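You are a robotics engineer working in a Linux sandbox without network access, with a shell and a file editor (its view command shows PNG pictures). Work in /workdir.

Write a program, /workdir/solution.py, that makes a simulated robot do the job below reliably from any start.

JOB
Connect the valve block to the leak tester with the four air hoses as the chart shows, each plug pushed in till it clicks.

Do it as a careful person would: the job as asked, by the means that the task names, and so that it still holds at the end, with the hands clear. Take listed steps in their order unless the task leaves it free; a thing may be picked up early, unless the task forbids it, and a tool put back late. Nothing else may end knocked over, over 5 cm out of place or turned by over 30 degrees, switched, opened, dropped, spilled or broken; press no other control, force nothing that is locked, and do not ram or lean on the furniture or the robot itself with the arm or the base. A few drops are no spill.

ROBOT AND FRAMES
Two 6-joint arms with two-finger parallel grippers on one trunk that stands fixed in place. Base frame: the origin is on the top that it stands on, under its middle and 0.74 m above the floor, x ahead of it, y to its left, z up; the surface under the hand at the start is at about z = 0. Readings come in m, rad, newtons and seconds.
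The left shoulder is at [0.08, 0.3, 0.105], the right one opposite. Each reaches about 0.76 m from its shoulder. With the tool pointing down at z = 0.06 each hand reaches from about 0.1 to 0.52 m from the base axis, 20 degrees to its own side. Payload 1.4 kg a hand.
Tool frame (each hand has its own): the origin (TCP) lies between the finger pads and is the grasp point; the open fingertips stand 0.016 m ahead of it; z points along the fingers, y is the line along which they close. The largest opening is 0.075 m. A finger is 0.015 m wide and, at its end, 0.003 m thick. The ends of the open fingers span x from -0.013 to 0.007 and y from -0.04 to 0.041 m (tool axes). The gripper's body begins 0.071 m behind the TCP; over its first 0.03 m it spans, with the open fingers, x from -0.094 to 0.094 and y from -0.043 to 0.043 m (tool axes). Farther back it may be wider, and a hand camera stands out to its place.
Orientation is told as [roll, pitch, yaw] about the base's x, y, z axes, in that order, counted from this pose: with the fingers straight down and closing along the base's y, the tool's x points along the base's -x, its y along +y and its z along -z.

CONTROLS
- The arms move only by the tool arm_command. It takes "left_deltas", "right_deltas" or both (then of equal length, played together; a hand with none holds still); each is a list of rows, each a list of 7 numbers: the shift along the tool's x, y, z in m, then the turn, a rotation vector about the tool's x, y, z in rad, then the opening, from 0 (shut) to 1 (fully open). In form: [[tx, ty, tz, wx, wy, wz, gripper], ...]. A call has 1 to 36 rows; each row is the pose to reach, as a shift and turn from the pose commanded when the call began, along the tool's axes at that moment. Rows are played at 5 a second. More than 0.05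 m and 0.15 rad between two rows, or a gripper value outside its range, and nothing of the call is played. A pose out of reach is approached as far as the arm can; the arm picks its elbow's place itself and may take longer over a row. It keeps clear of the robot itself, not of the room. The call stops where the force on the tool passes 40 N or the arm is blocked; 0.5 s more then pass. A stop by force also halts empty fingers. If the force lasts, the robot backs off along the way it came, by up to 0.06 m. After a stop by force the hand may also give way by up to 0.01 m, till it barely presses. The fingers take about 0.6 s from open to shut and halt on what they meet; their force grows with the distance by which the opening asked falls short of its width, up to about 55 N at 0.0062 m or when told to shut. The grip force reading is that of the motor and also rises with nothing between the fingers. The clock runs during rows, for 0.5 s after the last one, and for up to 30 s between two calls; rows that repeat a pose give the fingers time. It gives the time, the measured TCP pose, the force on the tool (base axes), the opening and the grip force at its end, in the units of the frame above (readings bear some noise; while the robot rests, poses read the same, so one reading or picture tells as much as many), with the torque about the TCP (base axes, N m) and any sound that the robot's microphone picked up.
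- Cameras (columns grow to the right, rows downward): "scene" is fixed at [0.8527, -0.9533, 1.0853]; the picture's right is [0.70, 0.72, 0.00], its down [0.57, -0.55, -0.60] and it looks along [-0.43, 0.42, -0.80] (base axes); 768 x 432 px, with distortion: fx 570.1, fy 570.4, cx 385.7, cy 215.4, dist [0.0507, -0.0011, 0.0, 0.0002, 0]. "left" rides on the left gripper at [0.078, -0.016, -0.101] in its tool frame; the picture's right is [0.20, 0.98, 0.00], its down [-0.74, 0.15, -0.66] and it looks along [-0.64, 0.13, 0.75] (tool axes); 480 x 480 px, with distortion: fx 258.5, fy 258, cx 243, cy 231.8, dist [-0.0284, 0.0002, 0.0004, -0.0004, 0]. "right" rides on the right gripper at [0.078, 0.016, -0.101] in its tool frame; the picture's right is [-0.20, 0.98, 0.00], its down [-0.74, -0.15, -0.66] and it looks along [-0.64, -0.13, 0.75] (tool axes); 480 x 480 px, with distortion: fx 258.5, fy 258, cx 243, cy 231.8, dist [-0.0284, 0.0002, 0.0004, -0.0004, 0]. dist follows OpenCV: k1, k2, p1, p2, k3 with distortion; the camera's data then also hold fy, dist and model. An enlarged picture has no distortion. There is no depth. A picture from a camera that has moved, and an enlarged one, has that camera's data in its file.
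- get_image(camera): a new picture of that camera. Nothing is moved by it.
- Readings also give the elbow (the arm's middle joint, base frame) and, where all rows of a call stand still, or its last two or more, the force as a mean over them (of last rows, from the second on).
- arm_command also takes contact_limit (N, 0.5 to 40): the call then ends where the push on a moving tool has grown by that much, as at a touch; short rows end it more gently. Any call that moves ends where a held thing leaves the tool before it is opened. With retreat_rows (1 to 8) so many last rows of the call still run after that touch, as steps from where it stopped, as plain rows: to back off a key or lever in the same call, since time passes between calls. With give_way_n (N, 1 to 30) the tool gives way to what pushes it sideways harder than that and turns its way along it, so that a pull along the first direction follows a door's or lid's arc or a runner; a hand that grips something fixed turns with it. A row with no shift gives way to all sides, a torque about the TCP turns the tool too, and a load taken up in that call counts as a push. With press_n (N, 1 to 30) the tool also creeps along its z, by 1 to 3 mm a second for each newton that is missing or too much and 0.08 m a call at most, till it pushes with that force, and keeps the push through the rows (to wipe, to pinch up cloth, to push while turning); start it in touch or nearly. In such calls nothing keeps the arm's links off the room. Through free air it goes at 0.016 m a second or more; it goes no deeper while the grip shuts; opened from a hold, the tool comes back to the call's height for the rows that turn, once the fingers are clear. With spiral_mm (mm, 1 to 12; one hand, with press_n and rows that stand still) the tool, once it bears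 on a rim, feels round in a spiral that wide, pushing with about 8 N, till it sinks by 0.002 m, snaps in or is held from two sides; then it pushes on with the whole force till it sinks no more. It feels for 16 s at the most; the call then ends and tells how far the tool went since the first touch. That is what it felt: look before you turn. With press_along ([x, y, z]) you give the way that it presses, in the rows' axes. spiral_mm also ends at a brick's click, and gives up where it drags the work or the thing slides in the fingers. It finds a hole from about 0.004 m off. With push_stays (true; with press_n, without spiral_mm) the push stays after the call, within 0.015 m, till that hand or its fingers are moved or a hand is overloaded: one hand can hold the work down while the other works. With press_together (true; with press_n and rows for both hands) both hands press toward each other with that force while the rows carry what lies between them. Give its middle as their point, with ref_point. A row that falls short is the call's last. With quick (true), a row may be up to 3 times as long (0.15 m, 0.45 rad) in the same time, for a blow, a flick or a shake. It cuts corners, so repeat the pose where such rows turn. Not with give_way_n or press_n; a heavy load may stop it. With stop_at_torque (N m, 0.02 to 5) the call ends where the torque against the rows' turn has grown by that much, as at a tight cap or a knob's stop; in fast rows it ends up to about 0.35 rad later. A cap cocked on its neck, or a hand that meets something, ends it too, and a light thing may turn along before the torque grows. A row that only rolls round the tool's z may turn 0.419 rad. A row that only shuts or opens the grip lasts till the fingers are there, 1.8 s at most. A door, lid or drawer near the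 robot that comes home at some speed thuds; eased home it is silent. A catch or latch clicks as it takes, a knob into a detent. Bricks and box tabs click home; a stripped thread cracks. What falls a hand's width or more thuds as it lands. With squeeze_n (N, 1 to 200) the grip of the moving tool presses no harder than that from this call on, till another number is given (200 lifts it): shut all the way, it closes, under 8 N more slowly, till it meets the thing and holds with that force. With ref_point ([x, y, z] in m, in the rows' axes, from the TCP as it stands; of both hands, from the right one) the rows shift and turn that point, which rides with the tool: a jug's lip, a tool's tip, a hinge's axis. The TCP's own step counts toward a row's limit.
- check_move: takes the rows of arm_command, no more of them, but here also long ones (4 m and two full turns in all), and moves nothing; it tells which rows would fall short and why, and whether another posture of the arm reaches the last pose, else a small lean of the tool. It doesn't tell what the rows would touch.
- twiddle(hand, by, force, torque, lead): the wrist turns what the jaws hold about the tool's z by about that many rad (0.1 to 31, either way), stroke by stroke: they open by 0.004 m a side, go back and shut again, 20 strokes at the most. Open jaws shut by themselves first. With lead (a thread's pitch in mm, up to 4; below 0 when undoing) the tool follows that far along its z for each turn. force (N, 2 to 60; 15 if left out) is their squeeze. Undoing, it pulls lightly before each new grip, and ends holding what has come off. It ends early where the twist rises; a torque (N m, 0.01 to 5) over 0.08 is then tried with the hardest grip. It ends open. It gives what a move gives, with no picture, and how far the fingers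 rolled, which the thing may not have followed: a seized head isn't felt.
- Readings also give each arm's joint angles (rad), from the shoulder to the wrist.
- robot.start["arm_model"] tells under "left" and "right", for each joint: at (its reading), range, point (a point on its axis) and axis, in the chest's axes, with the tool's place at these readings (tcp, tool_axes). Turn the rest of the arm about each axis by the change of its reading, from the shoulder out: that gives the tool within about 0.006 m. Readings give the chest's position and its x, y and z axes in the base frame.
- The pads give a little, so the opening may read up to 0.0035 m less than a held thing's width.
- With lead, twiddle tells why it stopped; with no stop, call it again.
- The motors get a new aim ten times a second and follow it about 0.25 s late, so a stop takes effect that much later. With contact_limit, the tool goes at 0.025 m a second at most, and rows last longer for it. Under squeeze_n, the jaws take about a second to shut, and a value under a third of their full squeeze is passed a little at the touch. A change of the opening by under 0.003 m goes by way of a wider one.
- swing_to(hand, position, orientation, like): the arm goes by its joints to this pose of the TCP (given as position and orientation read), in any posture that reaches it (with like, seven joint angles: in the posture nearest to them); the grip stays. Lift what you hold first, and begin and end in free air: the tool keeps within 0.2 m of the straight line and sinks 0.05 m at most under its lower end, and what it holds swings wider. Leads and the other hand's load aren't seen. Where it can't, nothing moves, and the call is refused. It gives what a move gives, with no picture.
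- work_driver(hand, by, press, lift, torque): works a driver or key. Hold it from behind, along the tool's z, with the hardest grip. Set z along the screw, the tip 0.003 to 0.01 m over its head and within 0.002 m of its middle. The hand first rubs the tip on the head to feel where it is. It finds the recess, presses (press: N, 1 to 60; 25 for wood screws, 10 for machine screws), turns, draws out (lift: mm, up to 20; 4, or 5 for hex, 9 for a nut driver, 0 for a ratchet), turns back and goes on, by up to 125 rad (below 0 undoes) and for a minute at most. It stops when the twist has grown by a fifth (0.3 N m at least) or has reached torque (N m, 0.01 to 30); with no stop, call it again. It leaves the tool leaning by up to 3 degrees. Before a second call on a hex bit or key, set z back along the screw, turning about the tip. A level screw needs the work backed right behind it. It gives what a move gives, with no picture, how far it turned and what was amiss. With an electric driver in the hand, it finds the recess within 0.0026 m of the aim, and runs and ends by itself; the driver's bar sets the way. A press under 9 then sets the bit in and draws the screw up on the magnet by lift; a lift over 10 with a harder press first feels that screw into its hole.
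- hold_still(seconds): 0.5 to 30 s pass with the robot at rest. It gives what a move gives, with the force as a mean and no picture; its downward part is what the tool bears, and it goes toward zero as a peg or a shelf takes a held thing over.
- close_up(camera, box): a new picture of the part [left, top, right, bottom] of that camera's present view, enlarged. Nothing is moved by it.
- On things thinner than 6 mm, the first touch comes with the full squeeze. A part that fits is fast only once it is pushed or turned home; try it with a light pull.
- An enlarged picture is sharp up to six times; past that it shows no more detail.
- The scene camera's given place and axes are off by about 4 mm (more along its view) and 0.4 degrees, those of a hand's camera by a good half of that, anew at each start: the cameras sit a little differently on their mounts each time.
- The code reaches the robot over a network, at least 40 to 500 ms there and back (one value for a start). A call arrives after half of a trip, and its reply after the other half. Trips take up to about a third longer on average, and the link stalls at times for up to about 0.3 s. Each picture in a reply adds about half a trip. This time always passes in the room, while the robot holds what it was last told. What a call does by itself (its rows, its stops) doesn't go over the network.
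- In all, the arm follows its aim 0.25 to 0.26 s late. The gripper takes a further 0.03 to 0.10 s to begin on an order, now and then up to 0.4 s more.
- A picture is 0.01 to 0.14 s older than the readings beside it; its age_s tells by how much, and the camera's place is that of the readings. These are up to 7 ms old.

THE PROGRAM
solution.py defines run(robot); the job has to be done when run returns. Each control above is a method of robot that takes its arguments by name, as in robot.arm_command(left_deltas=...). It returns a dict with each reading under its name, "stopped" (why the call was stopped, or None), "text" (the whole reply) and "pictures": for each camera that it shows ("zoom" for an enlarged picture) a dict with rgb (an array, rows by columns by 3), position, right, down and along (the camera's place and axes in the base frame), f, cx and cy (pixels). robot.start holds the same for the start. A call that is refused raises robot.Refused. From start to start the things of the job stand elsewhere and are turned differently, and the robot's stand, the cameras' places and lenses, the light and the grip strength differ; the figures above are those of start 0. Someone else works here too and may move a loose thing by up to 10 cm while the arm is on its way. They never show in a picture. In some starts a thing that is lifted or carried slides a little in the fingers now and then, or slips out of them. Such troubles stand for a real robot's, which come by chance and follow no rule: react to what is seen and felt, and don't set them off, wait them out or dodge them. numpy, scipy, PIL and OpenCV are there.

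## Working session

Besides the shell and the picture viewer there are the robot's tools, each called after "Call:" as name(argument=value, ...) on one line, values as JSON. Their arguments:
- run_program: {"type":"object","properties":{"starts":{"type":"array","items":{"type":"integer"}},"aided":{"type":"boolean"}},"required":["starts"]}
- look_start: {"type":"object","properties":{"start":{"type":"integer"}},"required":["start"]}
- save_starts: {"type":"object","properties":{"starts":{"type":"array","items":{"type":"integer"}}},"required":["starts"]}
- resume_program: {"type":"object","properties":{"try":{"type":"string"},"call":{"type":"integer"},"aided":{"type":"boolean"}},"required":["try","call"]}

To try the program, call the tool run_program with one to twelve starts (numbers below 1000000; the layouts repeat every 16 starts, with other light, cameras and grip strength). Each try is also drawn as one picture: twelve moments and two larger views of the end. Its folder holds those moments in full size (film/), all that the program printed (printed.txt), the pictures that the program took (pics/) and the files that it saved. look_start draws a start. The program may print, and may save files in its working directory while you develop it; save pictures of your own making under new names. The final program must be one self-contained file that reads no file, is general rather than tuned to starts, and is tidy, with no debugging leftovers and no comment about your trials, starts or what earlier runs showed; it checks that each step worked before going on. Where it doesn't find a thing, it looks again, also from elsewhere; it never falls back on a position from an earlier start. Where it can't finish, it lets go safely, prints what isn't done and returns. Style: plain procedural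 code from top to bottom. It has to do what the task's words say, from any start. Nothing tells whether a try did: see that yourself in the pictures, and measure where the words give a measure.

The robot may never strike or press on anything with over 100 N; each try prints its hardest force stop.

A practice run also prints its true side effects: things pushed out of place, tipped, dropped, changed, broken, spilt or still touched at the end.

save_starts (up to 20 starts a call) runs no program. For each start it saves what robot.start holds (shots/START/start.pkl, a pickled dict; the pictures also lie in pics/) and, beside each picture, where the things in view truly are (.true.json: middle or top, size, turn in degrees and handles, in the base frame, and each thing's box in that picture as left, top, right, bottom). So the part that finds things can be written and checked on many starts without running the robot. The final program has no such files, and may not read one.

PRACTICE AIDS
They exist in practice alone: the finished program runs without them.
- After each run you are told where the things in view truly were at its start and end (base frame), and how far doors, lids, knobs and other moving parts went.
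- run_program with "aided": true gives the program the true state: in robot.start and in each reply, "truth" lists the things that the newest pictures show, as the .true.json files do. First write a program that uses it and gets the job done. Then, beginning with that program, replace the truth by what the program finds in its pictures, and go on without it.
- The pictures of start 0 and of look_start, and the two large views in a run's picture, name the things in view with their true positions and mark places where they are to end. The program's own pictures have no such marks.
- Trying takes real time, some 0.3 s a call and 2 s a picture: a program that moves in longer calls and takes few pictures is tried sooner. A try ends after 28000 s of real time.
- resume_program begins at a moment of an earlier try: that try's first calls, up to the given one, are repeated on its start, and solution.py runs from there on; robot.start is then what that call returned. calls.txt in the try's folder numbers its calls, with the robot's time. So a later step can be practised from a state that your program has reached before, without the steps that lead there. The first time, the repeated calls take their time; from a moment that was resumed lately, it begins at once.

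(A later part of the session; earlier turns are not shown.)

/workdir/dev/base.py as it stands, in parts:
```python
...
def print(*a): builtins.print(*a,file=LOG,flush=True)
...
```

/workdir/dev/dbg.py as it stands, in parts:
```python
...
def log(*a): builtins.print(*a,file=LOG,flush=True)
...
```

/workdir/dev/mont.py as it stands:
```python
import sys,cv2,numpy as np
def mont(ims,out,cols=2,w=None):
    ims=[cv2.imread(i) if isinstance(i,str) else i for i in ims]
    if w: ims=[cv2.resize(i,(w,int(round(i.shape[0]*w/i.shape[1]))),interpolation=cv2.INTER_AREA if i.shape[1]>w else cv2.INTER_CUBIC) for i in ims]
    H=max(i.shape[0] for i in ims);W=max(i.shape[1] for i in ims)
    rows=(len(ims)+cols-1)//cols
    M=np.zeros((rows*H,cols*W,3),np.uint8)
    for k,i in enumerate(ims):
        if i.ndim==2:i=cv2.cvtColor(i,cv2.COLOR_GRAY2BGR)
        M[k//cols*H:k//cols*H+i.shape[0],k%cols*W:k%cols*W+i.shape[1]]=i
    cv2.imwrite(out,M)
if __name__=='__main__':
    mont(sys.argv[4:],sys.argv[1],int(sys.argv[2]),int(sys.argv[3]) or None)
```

```bash
cd /workdir/dev && ./st.sh 020_start56 020_start59 020_start63 | cut -c1-150; cat top.py; python3 top.py 020_start56 1 2 3 4 5 6 7 8
```

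```text
== 020_start56
 1 t1 r hose r c0.34 (556,-196,83) b08 [84 20 0]>353,-42,140,-9,0 g OK t=70 =35
 2 t1 r in r c0.06 (320,23,129) b00 [129 3 5]>7 g P OK t=122 =79
 3 v2 r hose r c0.76 (439,-591,275) b06 [86 -5 5]>352,-593,40,-5,0 g OK t=154 =99
 4 v2 r in r c4.93 (335,-632,225) b00 [225 3 0]>-12 g!0.0 FAIL t=178 =117
 5 v2 r hose r c0.03 (414,-577,208) b10 [209 -5 0]>383,-638,200,-5,-18 g OK t=205 =137
 6 v2 r in r c0.06 (319,-703,218) b00 [218 3 -5]>-12 g nolabel P OK t=258 =188
 7 v4 g in r c0.01 (324,-627,225) b00 [225 3 0]>-12 g P OK t=303 =232
 8 t2 g plug l c0.79 (513,-73,71) b00 [251 20 -15]>289,79,260,20,0 g OK t=336 =256
 9 t2 g in r c0.24 (286,58,119) b00 [130 3 0]>14 g P OK t=383 =301
10 t3 b plug r c2.77 (694,-408,294) b00 [294 30 -20]>341,-12,320,30,0 nosight FAIL t=400 =311
11 t3 b plug r c2.05 (687,-402,294) b00 [294 30 -20]>341,-12,320,30,0 nosight FAIL t=418 =321
12 t3 b hose r c0.72 (615,-340,31) b12 [212 -25 -10]>210,40,160,-25,0 nosight FAIL t=437 =333
13 t3 b plug r c1.93 (685,-396,294) b00 [294 30 -20]>341,-12,320,30,0 nosight FAIL t=456 =343
14 t3 b hose r c0.72 (612,-342,30) b12 [211 -25 -10]>210,40,160,-25,0 g OK t=492 =364
15 v3 y in r c0.19 (377,-622,261) b00 [251 3 0]>-12 g nolabel P OK t=553 =421
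16 t4 y in l c0.10 (374,15,101) b00 [96 3 5]>-35 g {heard: thud]} P OK t=620 =482
17 v1 b plug r c2.09 (380,-266,300) b00 [140 10 -5]>291,10,140,10,0 g OK t=672 =519
18 v1 b hose r c0.24 (411,-82,335) b31 [326 10 0]>496,-238,260,-4,-18 g OK t=724 =553
19 v1 b plug r c1.31 (369,-281,279) b00 [99 10 -5]>443,-532,60,10,0 g {heard: thud, stopped in row 6 (right han} OK t=751 =573
20 v1 b plug r c1.59 (352,-300,272) b00 [102 5 -15]>443,-531,60,5,0 g OK t=784 =594
21 v1 b plug r c0.58 (588,-407,349) b00 [169 -25 0]>404,-588,220,-25,0 g OK t=820 =618
22 v4 g plug r c2.03 (330,-336,180) b00 [190 10 5]>309,-616,200,10,-0 g!0.0001 FAIL t=942 =718
== 020_start59
 1 t1 r plug l c0.46 (582,102,82) b00 [262 5 -15]>279,103,160,5,18 g OK t=61 =35
 2 v4 g in r c1.38 (486,-550,290) b00 [266 3 0]>-10 g P OK t=108 =75
 3 t2 g plug l c0.21 (511,45,55) b00 [56 0 10]>278,105,120,0,0 g OK t=142 =99
 4 t2 g in r c5.35 (281,112,124) b00 [134 3 10]>14 g P OK t=194 =145
 5 t3 b in l c0.35 (434,-20,79) b00 [69 3 10]>-37 g P OK t=242 =191
 6 v1 b in r c0.54 (337,-666,257) b00 [242 3 5]>-12 g P OK t=285 =232
 7 v3 y in r c1.86 (363,-748,266) b00 [241 3 -10]>-12 g P OK t=331 =276
 8 t4 y in r c1.68 (360,-94,126) b00 [116 3 -5]>17 g P OK t=374 =319
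 9 t1 r in r c1.15 (488,-121,77) b00 [92 3 10]>10 g g nolabel P OK t=435 =378
-10 v2 r plug r c2.02 (374,-249,296) b00 [136 5 -5]>316,-601,80,5,0 nosight FAIL t=466 =396
-11 v2 r plug r c2.01 (382,-253,292) b00 [102 15 -10]>314,-602,60,15,0 nosight FAIL t=498 =414
-12 v2 r hose r c0.64 (585,-275,13) b04 [193 -25 0]>389,-568,100,-25,0 g OK t=590 =473
-13 v2 r in r c2.15 (386,-257,129) b00 [144 3 -10]>-12 nosight FAIL t=621 =491
-14 v2 r plug r c1.35 (619,-365,347) b00 [167 -35 0]>397,-655,100,-35,0 g!0.0045 FAIL t=701 =546
-15 v2 r hose r c0.61 (592,-346,-29) b31 [151 -25 5]>530,-386,60,-11,18 g OK t=896 =686
-16 v2 r in r c1.46 (384,-253,129) b00 [144 3 -10]>-12 nosight FAIL t=933 =704
-17 v2 r plug r c1.11 (619,-387,334) b00 [154 -35 5]>318,-640,80,-35,0 g!0.0041 FAIL t=987 =738
--19 v2 r hose r c0.67 (590,-350,-44) b31 [135 -25 5]>529,-387,60,-11,18 g!0.0034 FAIL t=1170 =875
--21 v2 r hose r c0.66 (591,-349,-42) b31 [137 -25 5]>529,-387,60,-11,18 g OK t=1365 =1016
---24 v2 r hose r c0.65 (589,-355,-44) b31 [135 -25 5]>529,-388,60,-11,18 g OK t=1575 =1156
---27 v2 r hose r c0.72 (594,-352,-45) b31 [134 -25 10]>545,-387,60,-11,36 g OK t=1789 =1297
----31 v2 r in r c5.08 (457,-313,167) b00 [167 3 0]>-12 nosight FAIL t=1868 =1343
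== 020_start63
 1 v4 g in r c0.59 (505,-622,259) b00 [249 3 -15]>-7 g!0.0 FAIL t=65 =30
 2 v4 g plug r c0.77 (517,-625,261) b00 [251 10 -15]>322,-629,220,10,0 g OK t=107 =51
 3 t2 g plug l c1.36 (536,-59,86) b00 [256 25 -15]>290,87,160,11,0 g OK t=147 =70
 4 v2 r hose r c0.25 (531,-472,294) b26 [114 -15 5]>476,-477,40,-1,18 g OK t=187 =89
 5 t1 r in r c0.56 (519,-115,88) b00 [93 3 15]>14 g!0.0 FAIL t=214 =107
 6 t1 r in r c0.73 (529,-114,86) b00 [91 3 15]>14 g P OK t=271 =155
 7 v2 r in r c0.24 (391,-723,238) b00 [233 3 -10]>-12 g P OK t=322 =198
 8 t2 g plug l c0.02 (296,191,51) b00 [51 0 0]>288,101,140,0,0 g OK t=354 =218
 9 t3 b in l c0.24 (476,22,75) b00 [70 3 10]>-37 g P OK t=416 =268
10 v1 b in r c0.47 (409,-657,259) b00 [244 3 -5]>-14 g P OK t=467 =316
11 t2 g hose l c0.01 (270,146,90) b04 [91 0 0]>321,73,140,0,0 g OK t=504 =339
12 t2 g in r c0.97 (282,86,184) b00 [169 3 15]>17 g P OK t=556 =384
13 v4 g hose r c0.01 (397,-367,234) b12 [235 0 0]>381,-537,240,0,0 g OK t=586 =405
-14 v4 g hose r c0.53 (476,-459,219) b20 [219 -5 0]>474,-497,220,-5,-18 g OK t=635 =437
-15 v4 g hose r c0.55 (503,-459,222) b22 [222 -5 -5]>469,-469,220,-5,-18 g OK t=686 =468
-16 v4 g hose r c0.36 (417,-484,165) b12 [165 0 0]>437,-541,200,0,-18 g OK t=738 =498
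--18 v4 g in r c6.51 (358,-383,171) b00 [156 3 -20]>-7 g noplug FAIL t=794 =533
19 v4 g plug r c0.35 (364,-362,43) b00 [233 5 5]>440,-630,120,-24,-18 g OK t=832 =556
20 v4 g in r c1.18 (471,-466,88) b00 [88 3 5]>-7 g P OK t=889 =605
21 v3 y plug r c0.07 (397,-617,283) b00 [103 -5 5]>377,-590,60,-5,0 g OK t=924 =625
22 v3 y in r c0.18 (368,-585,257) b00 [247 3 -0]>-12 g P OK t=973 =667
23 t4 y plug r c0.26 (363,-29,94) b00 [274 -0 -10]>322,15,320,0,0 g OK t=1012 =688
from lib import *
import re
run=sys.argv[1]; which=[int(a) for a in sys.argv[2:]]
S=[]; pics=[]
for l in open('../runs/%s/log.txt'%run):
    m=re.match(r'\s+#(\d+) pic (\S+_sz?) ',l)
    if m: pics.append(m.group(2))
    if l.startswith('plan_step (('): S.append((pics[-3:],l))
    if l.startswith('final'): S.append((pics[-3:],''))
ims=[]
X,Y=np.meshgrid(np.arange(0.27,0.72,0.0018),np.arange(-0.78,0.25,0.0018),indexing='ij'); G=np.stack([X,Y,0*X+0.005],-1)
for n,(names,l) in enumerate(S,1):
    if which and n not in which: continue
    im=None
    for nm in names:
        d=load('../runs/%s/%s'%(run,nm)); p=dict(d['pic']); p['position']=p['position']+d['shift']; uv=project(p,G); v=sample(p['rgb'],uv); m=in_view(p,uv)
        if im is None: im=v
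        im[m]=v[m]
    im=(255*(im[:,:,::-1]/np.percentile(im,97)).clip(0,1)**0.8).astype(np.uint8).copy()
    px=lambda x,y:(int((y/1000+0.78)/0.0018),int((x/1000-0.27)/0.0018))
    m=re.search(r"\(\('(\w+)', (\d), '(\w+)'\), '([\w ]+)'\), '(\w+)'.*?\[(\S+), (\S+)\] ",l)
    if m:
        a=px(float(m.group(6)),float(m.group(7))); cv2.circle(im,a,10,(255,0,255),1)
        t=re.search(r'-> \[(\S+), (\S+),',l)
        if t: cv2.arrowedLine(im,a,px(float(t.group(1)),float(t.group(2))),(255,0,255),1,tipLength=0.05)
        cv2.putText(im,'%d %s%d %s %s %s'%(n,m.group(1)[0],int(m.group(2))+1,m.group(3),m.group(4),m.group(5)),(4,244),0,0.5,(255,255,255),1)
    ims.append(im)
while len(ims)%3: ims.append(0*ims[0])
cv2.imwrite('../view/a.png',np.vstack([np.hstack(ims[k:k+3]) for k in range(0,len(ims),3)]))
```

View /workdir/view/a.png

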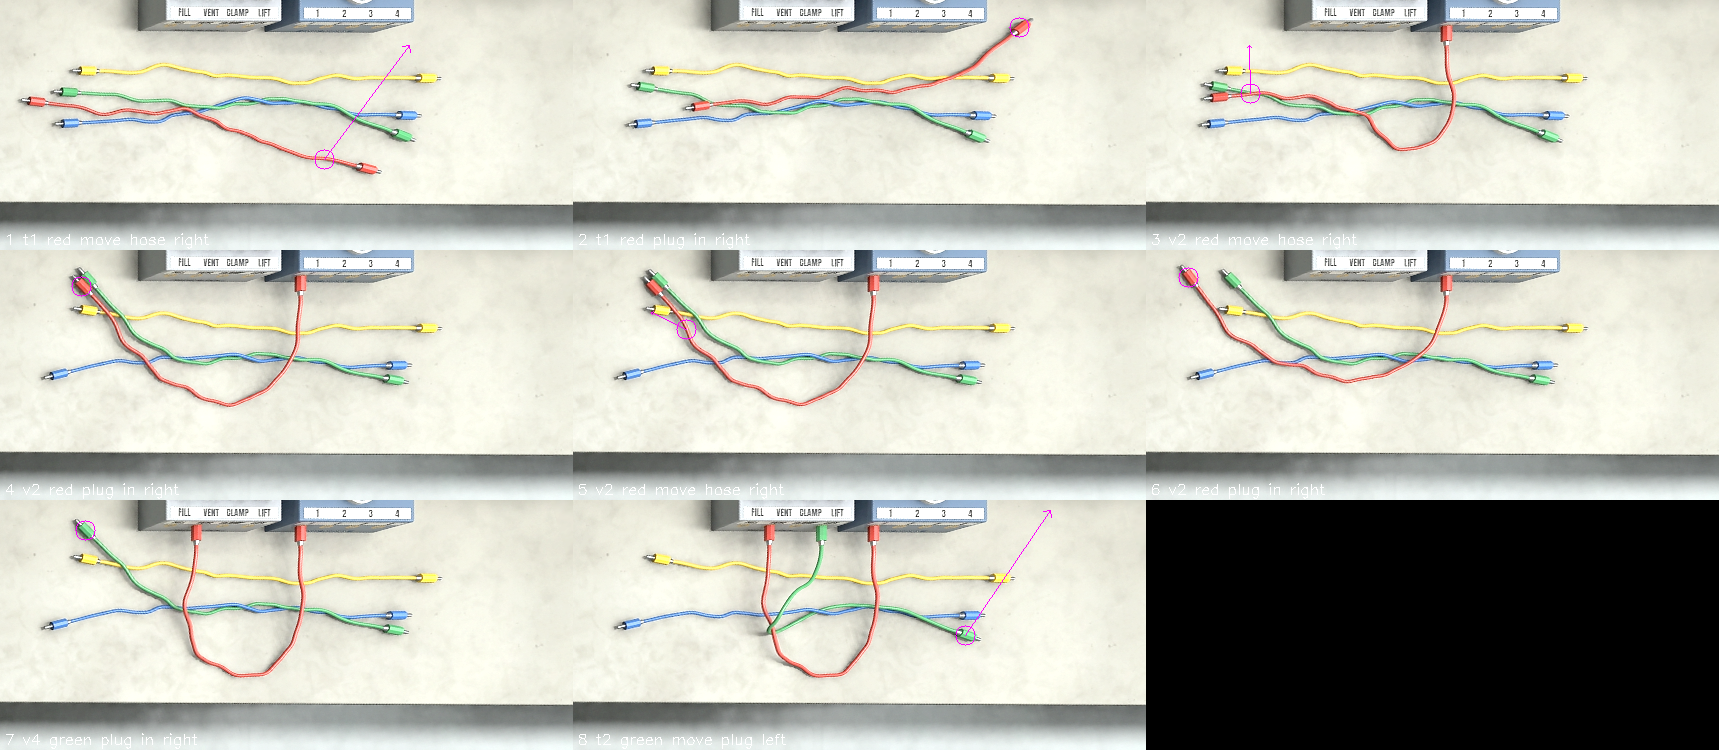

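```bash
cd /workdir/dev && python3 top.py 020_start56 9 10 14 15 16 17 && cp ../view/a.png ../view/b.png && python3 top.py 020_start59 1 2 3 5 7 8 9 10 12 13 15 21
```

```text
(no output)
```

View /workdir/view/b.png

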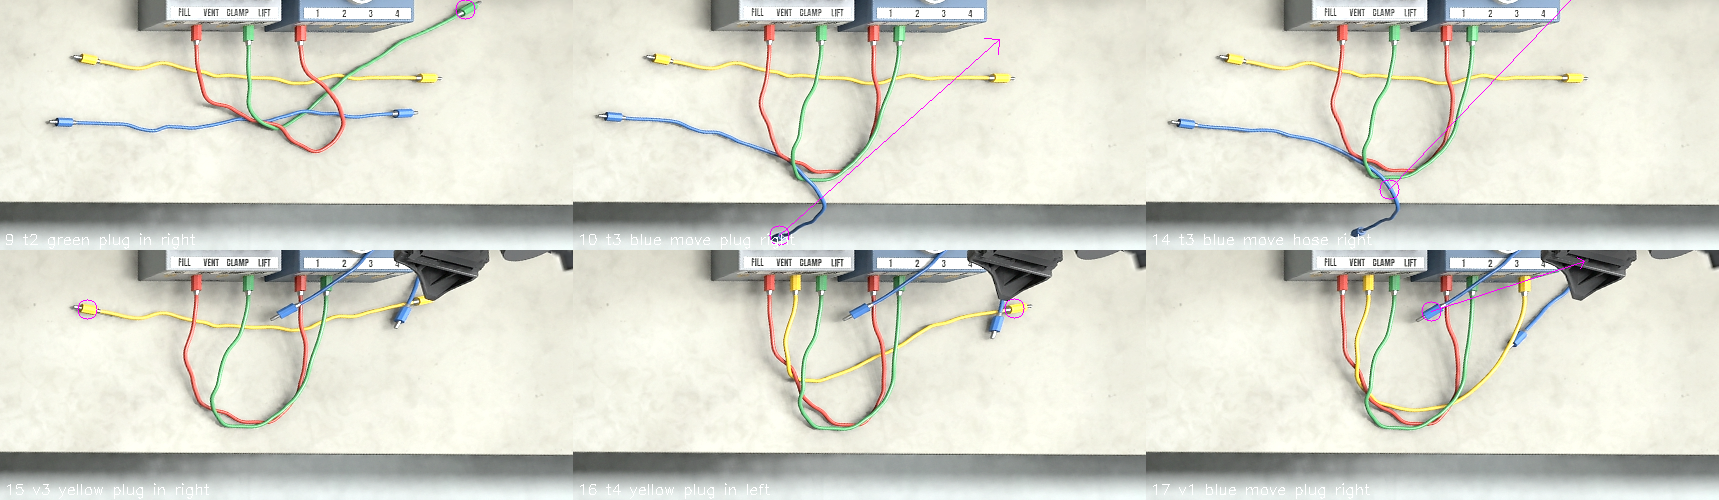

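View /workdir/view/a.png

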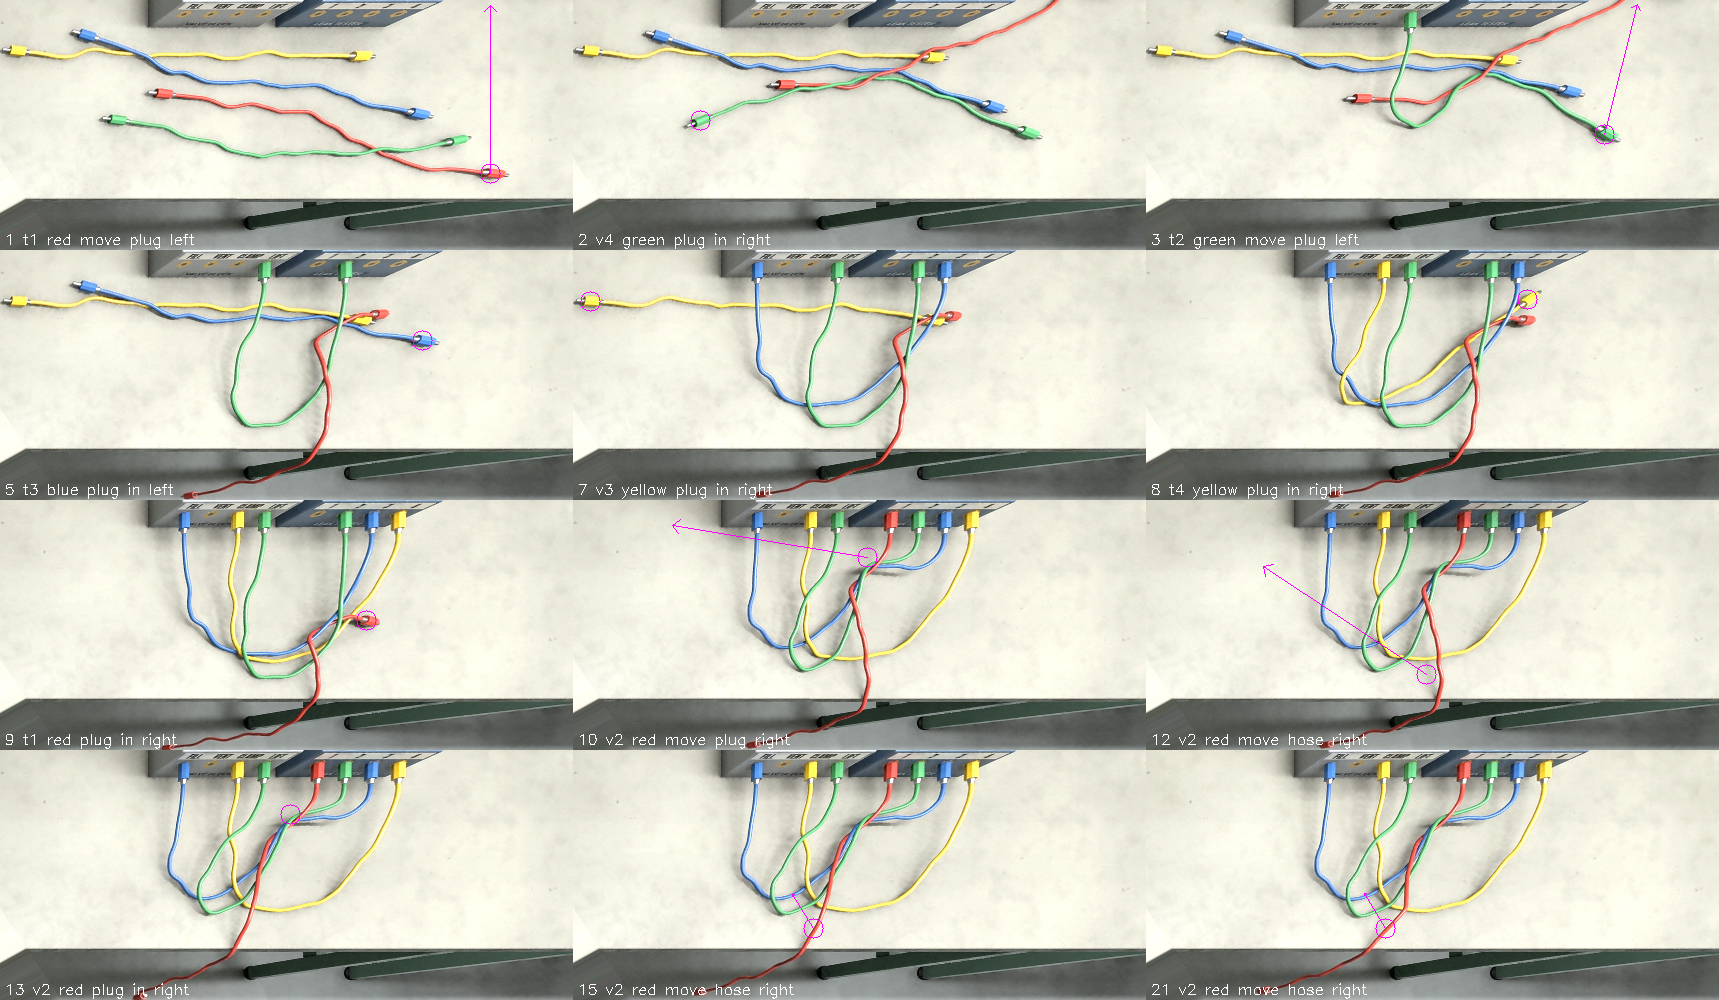

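```bash
cd /workdir/dev && ls . old old/c7; grep -l "resume\|RESUME" *.py old/*.py | head; cat lib.py | head -40; cat t30.py t41.py
```

```text
.:
T_tester.npy
T_valve.npy
base.py
build.sh
cal.pkl
cal0.py
cal1.py
cal2.py
dbg.py
e1.py
e2.py
e3.py
e4.py
e5.py
e6.py
e7.py
e8.py
ed.py
ins.py
kin.py
lab.py
lab_emb.py
layouts.pkl
lib.py
log.txt
mklabels.py
mont.py
old
old_p1.py
old_p2.py
p0_labels.py
p1_geom.py
p2_motion.py
p3_vision.py
p4_scene.py
p5_plan.py
p6_job.py
plug.py
polys.pkl
sl.sh
st.sh
step.sh
t1.py
t10.py
t11.py
t12.py
t13.py
t14.py
t15.py
t16.py
t17.py
t18.py
t19.py
t2.py
t20.py
t21.py
t22.py
t23.py
t24.py
t25.py
t26.py
t27.py
t28.py
t29.py
t3.py
t30.py
t31.py
t32.py
t33.py
t34.py
t35.py
t36.py
t37.py
t38.py
t39.py
t4.py
t40.py
t41.py
t42.py
t43.py
t44.py
t5.py
t6.py
t7.py
t8.py
t9.py
top.py
tr.py
unitobs.pkl
views.pkl
x.py

old:
c7
dbg.py
p0_labels.py
p1_geom.py
p2_motion.py
p3_vision.py
p4_scene.py
p5_plan.py
p6_job.py
plug.py

old/c7:
p0_labels.py
p1_geom.py
p2_motion.py
p3_vision.py
p4_scene.py
p5_plan.py
p6_job.py
plug.py
import os,pickle,glob,json,sys,time
D='/workdir/dev/'
for _f in ('p1_geom','p2_motion','p0_labels','p3_vision','p4_scene','p5_plan','p6_job'):
    if os.path.exists(D+_f+'.py'): exec(compile(open(D+_f+'.py').read(),_f,'exec'))
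from mont import mont
def load(f):
    f=os.path.splitext(f)[0]; d=pickle.load(open(f+'.pkl','rb'))
    if 'rgb' not in d['pic']: d['pic']['rgb']=cv2.imread(f+'.png')[:,:,::-1].copy()
    return d
def tool_of(d,h='right'): return read_pose(d['read'],h)
def dots(im,uv,c=(0,0,255),r=1):
    for u in np.reshape(uv,(-1,2)):
        if np.all(np.abs(u)<5000): cv2.circle(im,tuple(np.round(u*16).astype(int).tolist()),int(r*16),c,-1,cv2.LINE_AA,4)
def bgr(p): return p['rgb'][:,:,::-1].copy()
def fake_zoom(pic,box):
    w,h=pic['rgb'].shape[1::-1]; s=min(w/(box[2]-box[0]),h/(box[3]-box[1]),6); c=np.array([box[0]+box[2],box[1]+box[3]])/2
    z={k:pic[k] for k in('position','right','down','along')}; z['f']=pic['f']*s; z['cx']=w/2-(c[0]-pic['cx'])*s; z['cy']=h/2-(c[1]-pic['cy'])*s
    u,v=np.meshgrid(np.arange(w),np.arange(h)); rays=np.stack([(u-z['cx'])/z['f'],(v-z['cy'])/z['f'],0*u+1.],-1)@camera_axes(pic).T+pic['position']
    return z,rays
def replay(full0,zooms):
    def look(bot,camera,box=None):
        bot['picture']=full=dict(full0,position=full0['position']+bot['scene shift'])
        if box is None: return full
        z,rays=fake_zoom(full0,box); z['rgb']=sample(full0['rgb'],project(full0,rays))
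        for p in sorted(zooms,key=lambda p:p['f']):
            uv=project(p,rays); m=in_view(p,uv); z['rgb'][m]=sample(p['rgb'],uv)[m]
        return dict(z,position=full['position'])
    globals()['look']=look

def mm(v): return (np.asarray(v)*1000).round(1).tolist()
def deg(R): return np.degrees(turn_of(R)).round(1).tolist()
from lib import *
# replan offline at a step of a run: t30.py run picname(s) ; uses saved scene pictures
import re,lib
s=pickle.load(open('../shots/0/start.pkl','rb'))
class R: start=s
JOBS=[('tester',0,'red'),('tester',1,'green'),('tester',2,'blue'),('tester',3,'yellow'),('valve',0,'blue'),('valve',1,'red'),('valve',2,'yellow'),('valve',3,'green')]
def pose_s(R): return np.degrees(Rotation.from_matrix(R@TOOL_DOWN).as_euler('ZXY'))[[0,2,1]].__add__([180,0,0]).round().tolist()
def at_step(run,N):
    pics=[]; n=0
    for l in open('../runs/%s/log.txt'%run):
        m=re.match(r'\s+#(\d+) pic (\S+_sz?) ',l)
        if m: pics.append(m.group(2))
        if l.startswith(('plan_step ((','final')):
            n+=1
            if n==N: break
    ds=[load('../runs/%s/%s'%(run,p)) for p in pics[-3:]]; bot=make_bot(R); d=ds[0]; bot.update(row=d['row'],chart=d['chart'],done=dict(d['done']))
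    for h in HANDS: bot['arm'][h]['at']=d.get('at',{h:UPRIGHT})[h]
    it=iter([dict(x['pic'],position=x['pic']['position']+x['shift']) for x in ds]); lib.look=lambda *a:next(it); survey(bot,'scene'); return bot
def show(r): print(r and (r[:2],r[2]['hand'],'%.2f'%r[2]['cost'],mm(r[2]['thing']['centre'][:2]),round(np.degrees(r[2]['thing']['heading'])),pose_s(r[2]['pose'][1]),np.degrees(r[3]).round() if r[1]=='plug in' else (mm(r[3][0]),pose_s(r[3][1]))))
if __name__=='__main__':
  for a in sys.argv[1:]:
    run,N,*drop=a.split(':'); bot=at_step(run,int(N))
    for k in drop: bot['done'].pop(('tester',int(k)-1))
    t=time.time(); show(plan_step(bot,[j for j in JOBS if j[:2] not in bot['done']],[])); print('   %.1fs'%(time.time()-t))
from t30 import *
for a in sys.argv[1:]:
    run,N=a.split(':'); bot=at_step(run,int(N)); jobs=[j for j in JOBS if j[:2] not in bot['done']]
    t=time.time(); r=plan_step(bot,jobs,[],True); print(a,'%.1fs'%(time.time()-t),r and 'b%.2f'%r[2]['thing']['behind'],end=' '); show(r)
```

```bash
cd /workdir/dev && python3 top.py 020_start44 3 4 8 9 10 18 && cp ../view/a.png ../view/b.png; ./step.sh 020_start44 4 0; ./step.sh 020_start44 8 0; grep -n "pic .*_s" ../runs/020_start44/log.txt | sed -n 14,24p
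```

```text
plan_step (((tester,1,green),plug in),right,cost 0.06 op 0.031,green [287.2,0.9] 268 deg 0.62 b0.00,R(h,p,r)=[268.0,3.0,-5.0],-> roll 17)
  042_r sight green [290.3,5.1] 96 deg 0.92 b0.00 (true,g,[285.0,11.0,10.0],79)
  043_r sight green [290.8,7.0] 96 deg 0.91 b0.00 (true,g,[285.0,11.0,10.0],79)
  grip_on_bench True 0.0141 dz [-3.5,2.0,-0.9] F [0.5,0.3,6.0]
 take True
  044_rz gripped_plug None
 put_back None
do_step False t=175 real=414 call=113
plan_step (((tester,1,green),move plug),right,cost 0.00 op 0.031,green [281.2,-0.2] 294 deg 0.62 b0.00,R(h,p,r)=[294.0,0.0,0.0],-> [480.0,-239.9,26.0] R(h,p,r)=[220.0,-14
  076_r sight green [276.0,3.6] 99 deg 0.91 b0.00 (true,g,[272.0,10.0,10.0],79)
  077_r sight green [279.0,4.5] 101 deg 0.89 b0.00 (true,g,[272.0,10.0,10.0],79)
  grip_on_bench True 0.0139 dz [-5.6,-0.4,-0.2] F [-0.8,1.2,7.9]
 take True
 lay_down None
do_step True t=292 real=653 call=185
162:    #79 pic 032_sz 
163:    #80 pic 033_sz 
200:    #98 pic 037_s 
201:    #99 pic 038_sz 
203:    #100 pic 039_s 
204:    #101 pic 040_sz 
205:    #102 pic 041_sz 
232:    #114 pic 045_s 
233:    #115 pic 046_sz 
235:    #116 pic 047_s 
236:    #117 pic 048_sz 
```

View /workdir/view/b.png

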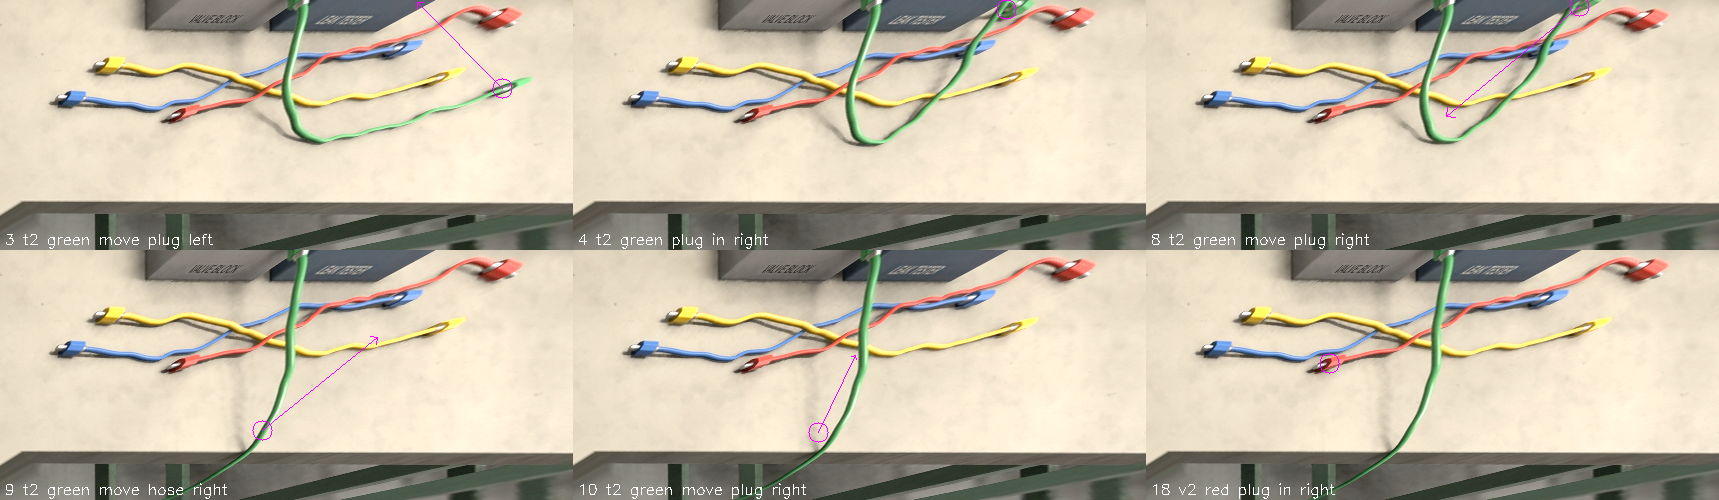

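```bash
cd /workdir/dev && ./step.sh 020_start44 10 1 | cut -c1-200;  ./step.sh 020_start44 12 1 | cut -c1-200; ./step.sh 020_start59 20 1 | cut -c1-200; ./step.sh 020_start59 21 1 | cut -c1-200
```

```text
plan_step (((tester,1,green),move plug),right,cost 1.46 op 0.031,green [597.9,-338.9] 4 deg 0.64 b0.00,R(h,p,r)=[184.0,-25.0,-5.0],-> [459.2,-271.4,21.0] R(h,p,r)=[260.0,
    #353 t=578.9 (6s) arm_c r n=16 [232.0,-302.6,199.4] F [1.0,-0.1,0.8] op 0.031
    #354 t=581.8 (2s) arm_c r n=10 [583.7,-331.4,67.7] F [-5.5,1.0,-2.0] op 0.031
  218_r sight None (true,r,[474.0,-460.0,8.0],90)
 take False
    #356 t=583.7 (1s) arm_c r n=1 [588.1,-331.0,71.5] F [-1.9,0.9,-1.6] op 0.0399
 put_back None
    #357 t=585.4 (1s) arm_c r n=5 [559.8,-330.1,66.4] F [-3.9,-0.7,-1.8] op 0.0399
    #358 t=588.4 (2s) arm_c r n=10 [228.1,-303.9,200.8] F [-1.3,-0.4,1.0] op 0.0399
do_step False t=588 real=1323 call=358
plan_step (((tester,1,green),move hose),right,cost 0.58 op 0.022,green [595.5,-307.2] -32 deg 0.00 b0.28,R(h,p,r)=[148.0,-25.0,5.0],-> [427.8,-100.6,49.1] R(h,p,r)=[100.0
    #608 t=1032.5 (6s) arm_c r n=10 [579.4,-302.3,66.4] F [-5.1,-0.2,-2.1] op 0.0222
  428_r sight None (true,r,[474.0,-460.0,8.0],90)
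 take False
    #610 t=1034.3 (1s) arm_c r n=1 [583.1,-301.2,70.5] F [-2.8,0.0,-1.8] op 0.0313
 put_back None
    #611 t=1035.7 (1s) arm_c r n=4 [580.2,-301.6,113.4] F [-3.4,0.2,-0.5] op 0.0313
    #612 t=1038.8 (3s) arm_c r n=10 [228.1,-304.1,201.0] F [0.6,-0.9,1.5] op 0.0313
do_step False t=1039 real=2231 call=612
plan_step (((valve,1,red),move plug),right,cost 1.08 op 0.031,red [618.0,-378.9] 339 deg 0.69 b0.00,R(h,p,r)=[159.0,-35.0,0.0],-> [396.8,-654.7,20.5] R(h,p,r)=[100.0,-35.
    #895 t=1199.3 (4s) arm_c r n=8 [240.7,-14.1,308.0] F [-1.4,-1.1,-2.5] op 0.0156
    #902 t=1209.8 (5s) arm_c r n=29 [305.8,-56.0,319.4] F [0.4,1.1,2.1] op 0.0156
    #909 t=1216.2 (3s) arm_c r n=9 [392.8,-345.1,307.9] F [-2.5,0.8,-3.0] op 0.0156
    #916 t=1224.3 (2s) arm_c r n=6 [314.9,-524.1,312.0] F [-1.2,0.0,-0.5] op 0.0156
    #923 t=1230.6 (2s) arm_c r n=6 [143.7,-631.2,315.4] F [-1.5,0.7,-2.1] op 0.0156
    #930 t=1241.2 (6s) arm_c r n=29 [221.4,-608.0,311.9] F [1.0,-2.0,1.7] op 0.0156
    #937 t=1250.6 (5s) arm_c r n=23 [222.3,-298.0,199.0] F [1.3,-0.9,1.6] op 0.0156
    #938 t=1255.8 (4s) arm_c l n=19 [353.1,455.1,301.5] F [-1.9,-1.5,-2.9] op 0.024
    #945 t=1261.8 (2s) arm_c l n=6 [393.3,264.2,306.4] F [-2.0,0.2,-3.5] op 0.024
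    #952 t=1267.9 (3s) arm_c l n=8 [237.5,15.6,304.2] F [-0.6,1.1,-2.9] op 0.024
    #959 t=1280.0 (6s) arm_c l n=29 [305.3,55.4,320.1] F [-0.3,-0.8,2.6] op 0.024
    #966 t=1292.7 (6s) arm_c l n=9 [393.9,343.3,311.3] F [-0.9,-1.1,-0.7] op 0.024
    #973 t=1299.6 (3s) arm_c l n=6 [312.8,524.0,310.7] F [-1.1,-0.4,-1.0] op 0.024
    #980 t=1307.2 (2s) arm_c l n=6 [137.3,629.6,312.1] F [-0.3,-1.4,-1.5] op 0.024
    #987 t=1320.1 (7s) arm_c l n=29 [219.3,606.7,311.5] F [1.6,0.5,1.7] op 0.024
    #994 t=1330.1 (5s) arm_c l n=23 [221.0,301.8,195.4] F [1.7,0.0,2.9] op 0.024
plan_step (((valve,1,red),move hose),right,cost 0.66 op 0.022,red [590.6,-348.7] -42 deg 0.00 b0.31,R(h,p,r)=[137.0,-25.0,5.0],-> [529.1,-387.4,51.5] R(h,p,r)=[60.0,-11.0
    #998 t=1337.9 (4s) arm_c r n=10 [579.3,-340.4,67.9] F [-4.3,0.2,-2.2] op 0.0227
  624_r sight red [564.1,-377.2] -18 deg 0.00 b0.31 (true,g,[325.0,-346.0,45.0],91)
    #1000 t=1340.1 (5s) arm_c r n=6 [559.8,-375.3,41.0] F [5.6,-0.3,0.9] op 0.0227
  625_r sight red [566.7,-369.7] -22 deg 0.00 b0.31 (true,y,[325.0,-392.0,45.0],91)
    #1002 t=1341.3 (2s) arm_c r n=2 [562.7,-367.4,39.9] F [-5.0,0.6,-0.5] op 0.0227
  626_r sight red [569.0,-364.1] -18 deg 0.00 b0.31 (true,y,[325.0,-392.0,45.0],91)
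    #1004 t=1342.4 (2s) arm_c r n=2 [565.3,-365.9,39.2] F [-6.1,0.3,-1.4] op 0.0227
    #1005 t=1344.5 (4s) arm_c r n=6 [566.9,-363.8,19.7] F [0.2,-0.7,1.2] op 0.0227
    #1006 t=1345.3 (2s) arm_c r n=1 [567.3,-363.6,17.6] F [0.1,0.9,1.5] op 0.0227
    #1007 t=1346.1 (2s) arm_c r n=1 [569.0,-363.9,13.9] F [0.2,-0.6,2.1] op 0.0227
    #1008 t=1346.9 (2s) arm_c r n=1 [569.1,-363.7,13.1] F [0.0,-0.2,6.8] op 0.0227
    #1009 t=1347.9 (3s) arm_c r n=1 [568.4,-366.0,12.3] F [-0.7,-0.3,6.9] op 0.0041
  grip_on_bench True 0.0041 dz [2.7,-1.7,-5.9] F [-0.7,-0.3,6.9]
 take True
    #1010 t=1349.7 (5s) arm_c r n=6 [562.6,-360.6,74.4] F [-1.4,0.7,-2.8] op 0.0041
    #1011 t=1353.8 (13s) arm_c r n=14 [519.3,-372.8,155.1] F [-0.5,1.1,-2.7] op 0.0042
    #1012 t=1356.0 (9s) arm_c r n=8 [530.0,-390.1,65.2] F [4.2,-0.7,0.7] op 0.0041
    #1013 t=1357.5 (5s) arm_c r n=4 [529.9,-386.9,50.1] F [-1.0,0.5,0.8] op 0.0041
    #1014 t=1358.5 (3s) arm_c r n=1 [532.3,-386.8,50.7] F [0.0,-0.6,1.4] op 0.0186
 lay_down None
    #1015 t=1360.1 (5s) arm_c r n=5 [530.1,-385.7,98.7] F [1.1,-0.5,-1.7] op 0.0186
    #1016 t=1364.6 (9s) arm_c r n=16 [228.1,-302.7,200.1] F [-0.8,-0.3,2.0] op 0.0182
do_step True t=1365 real=3213 call=1016
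```

```bash
cd /workdir/dev && R=../runs; python3 mont.py ../view/a.png 3 560 $R/020_start44/428_r.png $R/020_start44/218_r.png $R/020_start59/624_r.png $R/020_start59/626_r.png $(ls $R/020_start44/42[0-7]_s.png | tail -1) $(ls $R/020_start59/62[0-3]_s.png | tail -1)
```

```text
(no output)
```

View /workdir/view/a.png

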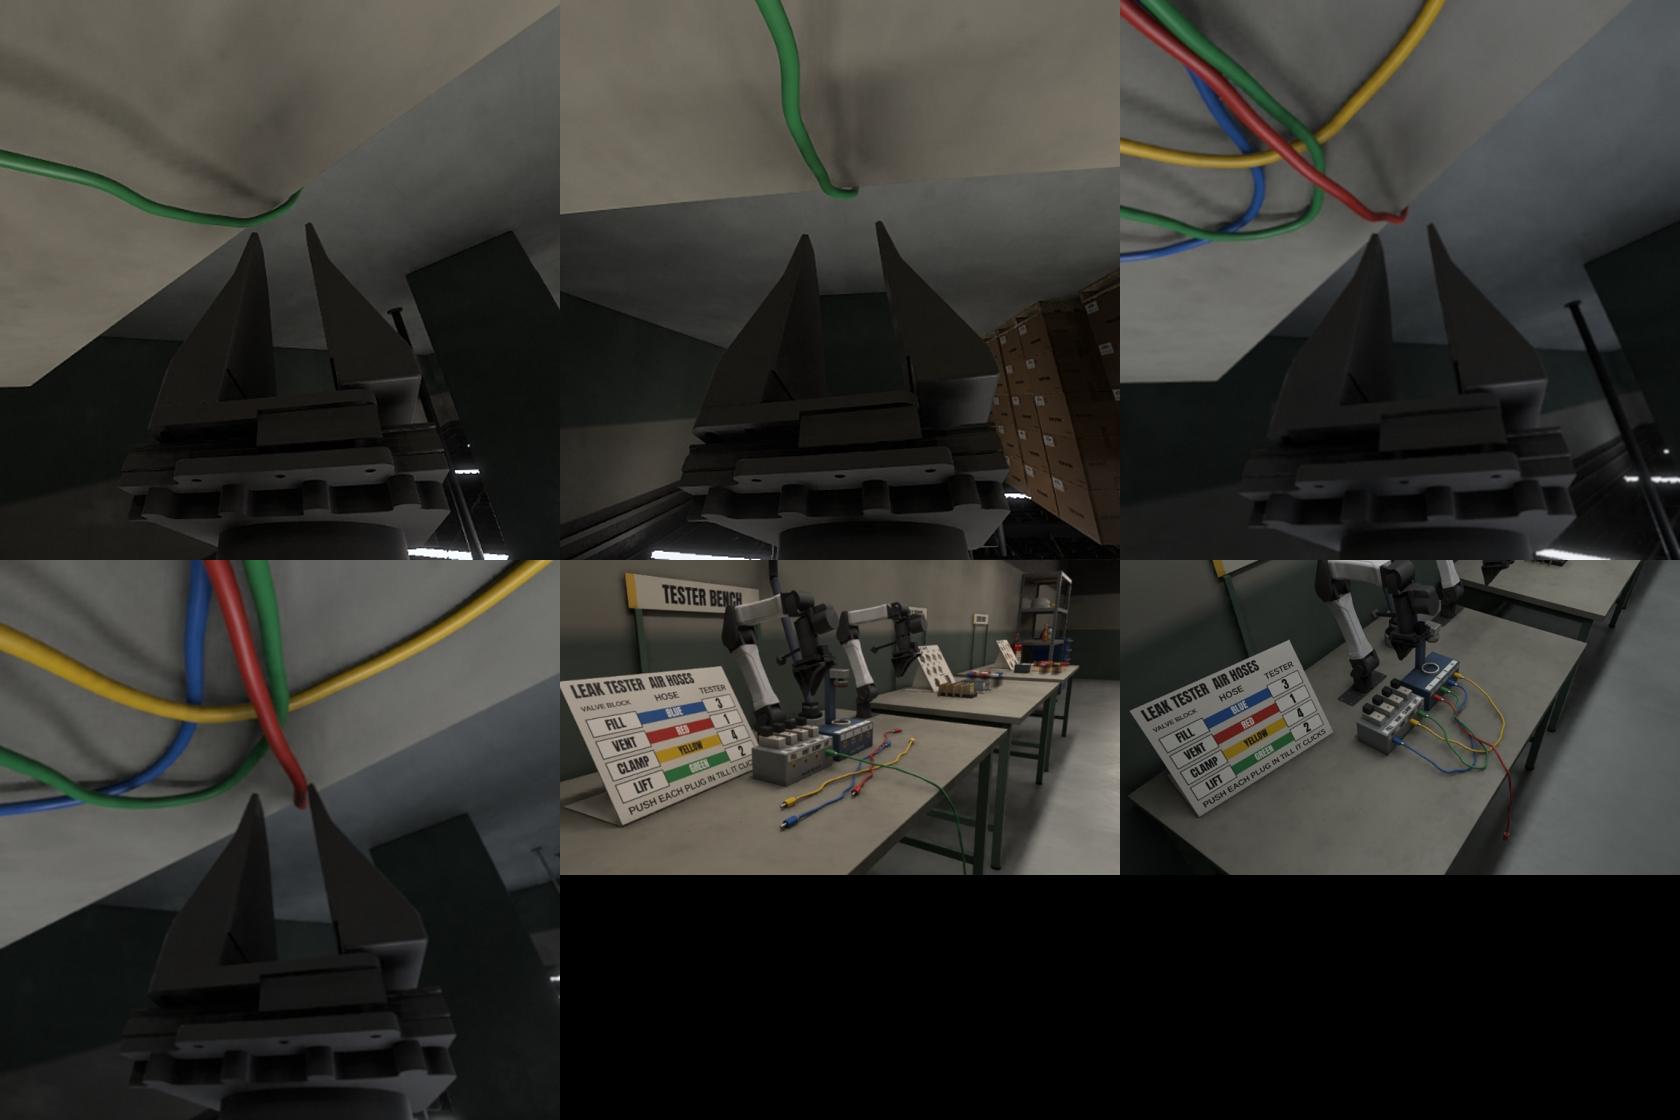

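```bash
cd /workdir/dev && grep "^survey" ../runs/020_start59/log.txt | head -6; ./step.sh 020_start59 4 0 | head -8; python3 - <<'P'
import re
pics=[];n=0
for l in open('/workdir/runs/020_start59/log.txt'):
    m=re.match(r'\s+#(\d+) pic (\S+) ',l)
    if m: pics.append(m.group(2))
    if l.startswith('plan_step (('):
        n+=1
        if n in(3,4,5): print(n,pics[-3:])
P
```

```text
survey scene r(438,-487,264,0.85) r(581,102,82,0.79) y(362,-750,264,0.89) y(371,-135,88,0.79) g(485,-570,261,0.86) g(522,36,103,0.82) b(334,-625,253,0.93) b(475,-30,77,0.82) r<g y<b
survey scene r(422,-398,270,0.89) r(245,174,88,0.79) y(362,-750,264,0.89) y(373,-134,86,0.76) g(486,-549,290,0.89) g(509,35,69,0.84) b(336,-624,253,0.93) b(462,-27,69,0.87) r<g y<rb g<r b<r
survey scene r(447,-392,268,0.89) r(251,167,81,0.78) y(362,-750,264,0.89) y(379,-134,82,0.76) g(511,45,55,0.89) b(336,-624,253,0.93) b(434,-20,73,0.84) r<g y<rb g<r b<r
survey scene r(513,-301,286,0.86) y(362,-748,266,0.88) y(391,-132,81,0.82) g(280,112,124,0.79) b(336,-623,255,0.92) b(433,-20,77,0.83) y<b g<r b<rg
survey scene r(386,-104,92,0.79) y(362,-748,266,0.88) y(396,-133,77,0.74) b(336,-623,255,0.92) b(433,-20,79,0.81) r<g y<rb b<g
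survey scene r(388,-104,92,0.73) y(362,-748,266,0.88) y(400,-120,73,0.62) b(336,-665,257,0.92) r<g y<rb b<rg
plan_step (((tester,1,green),plug in),right,cost 5.35 op 0.034,green [280.6,112.2] 124 deg 0.79 b0.00,R(h,p,r)=[134.0,3.0,10.0],-> roll 14)
  042_r sight green [280.2,113.1] 122 deg 0.93 b0.00 (true,g,[278.0,109.0,8.0],90)
  043_r sight green [280.0,111.8] 122 deg 0.93 b0.00 (true,g,[278.0,109.0,8.0],90)
  grip_on_bench True 0.0141 dz [-5.0,-2.0,-1.3] F [0.0,-0.8,7.0]
 take True
  044_rz gripped_plug tip [34.4,0.4,4.5] pitch 5.6 ahead 15.8
  045_rz gripped_plug tip [33.0,0.2,5.8] pitch 1.0 ahead 15.8
  046 [31.0,4.5,-1.9] u[-0.0,-0.7,-0.0] T372,-203,44 88
3 ['031_s', '032_sz', '033_sz']
4 ['039_s', '040_sz', '041_sz']
5 ['060_s', '061_sz', '062_sz']
```

```bash
cd /workdir/dev && R=../runs/020_start59; python3 mont.py ../view/a.png 2 800 $R/033_sz.png $R/041_sz.png $R/042_r.png $R/062_sz.png
```

```text
(no output)
```

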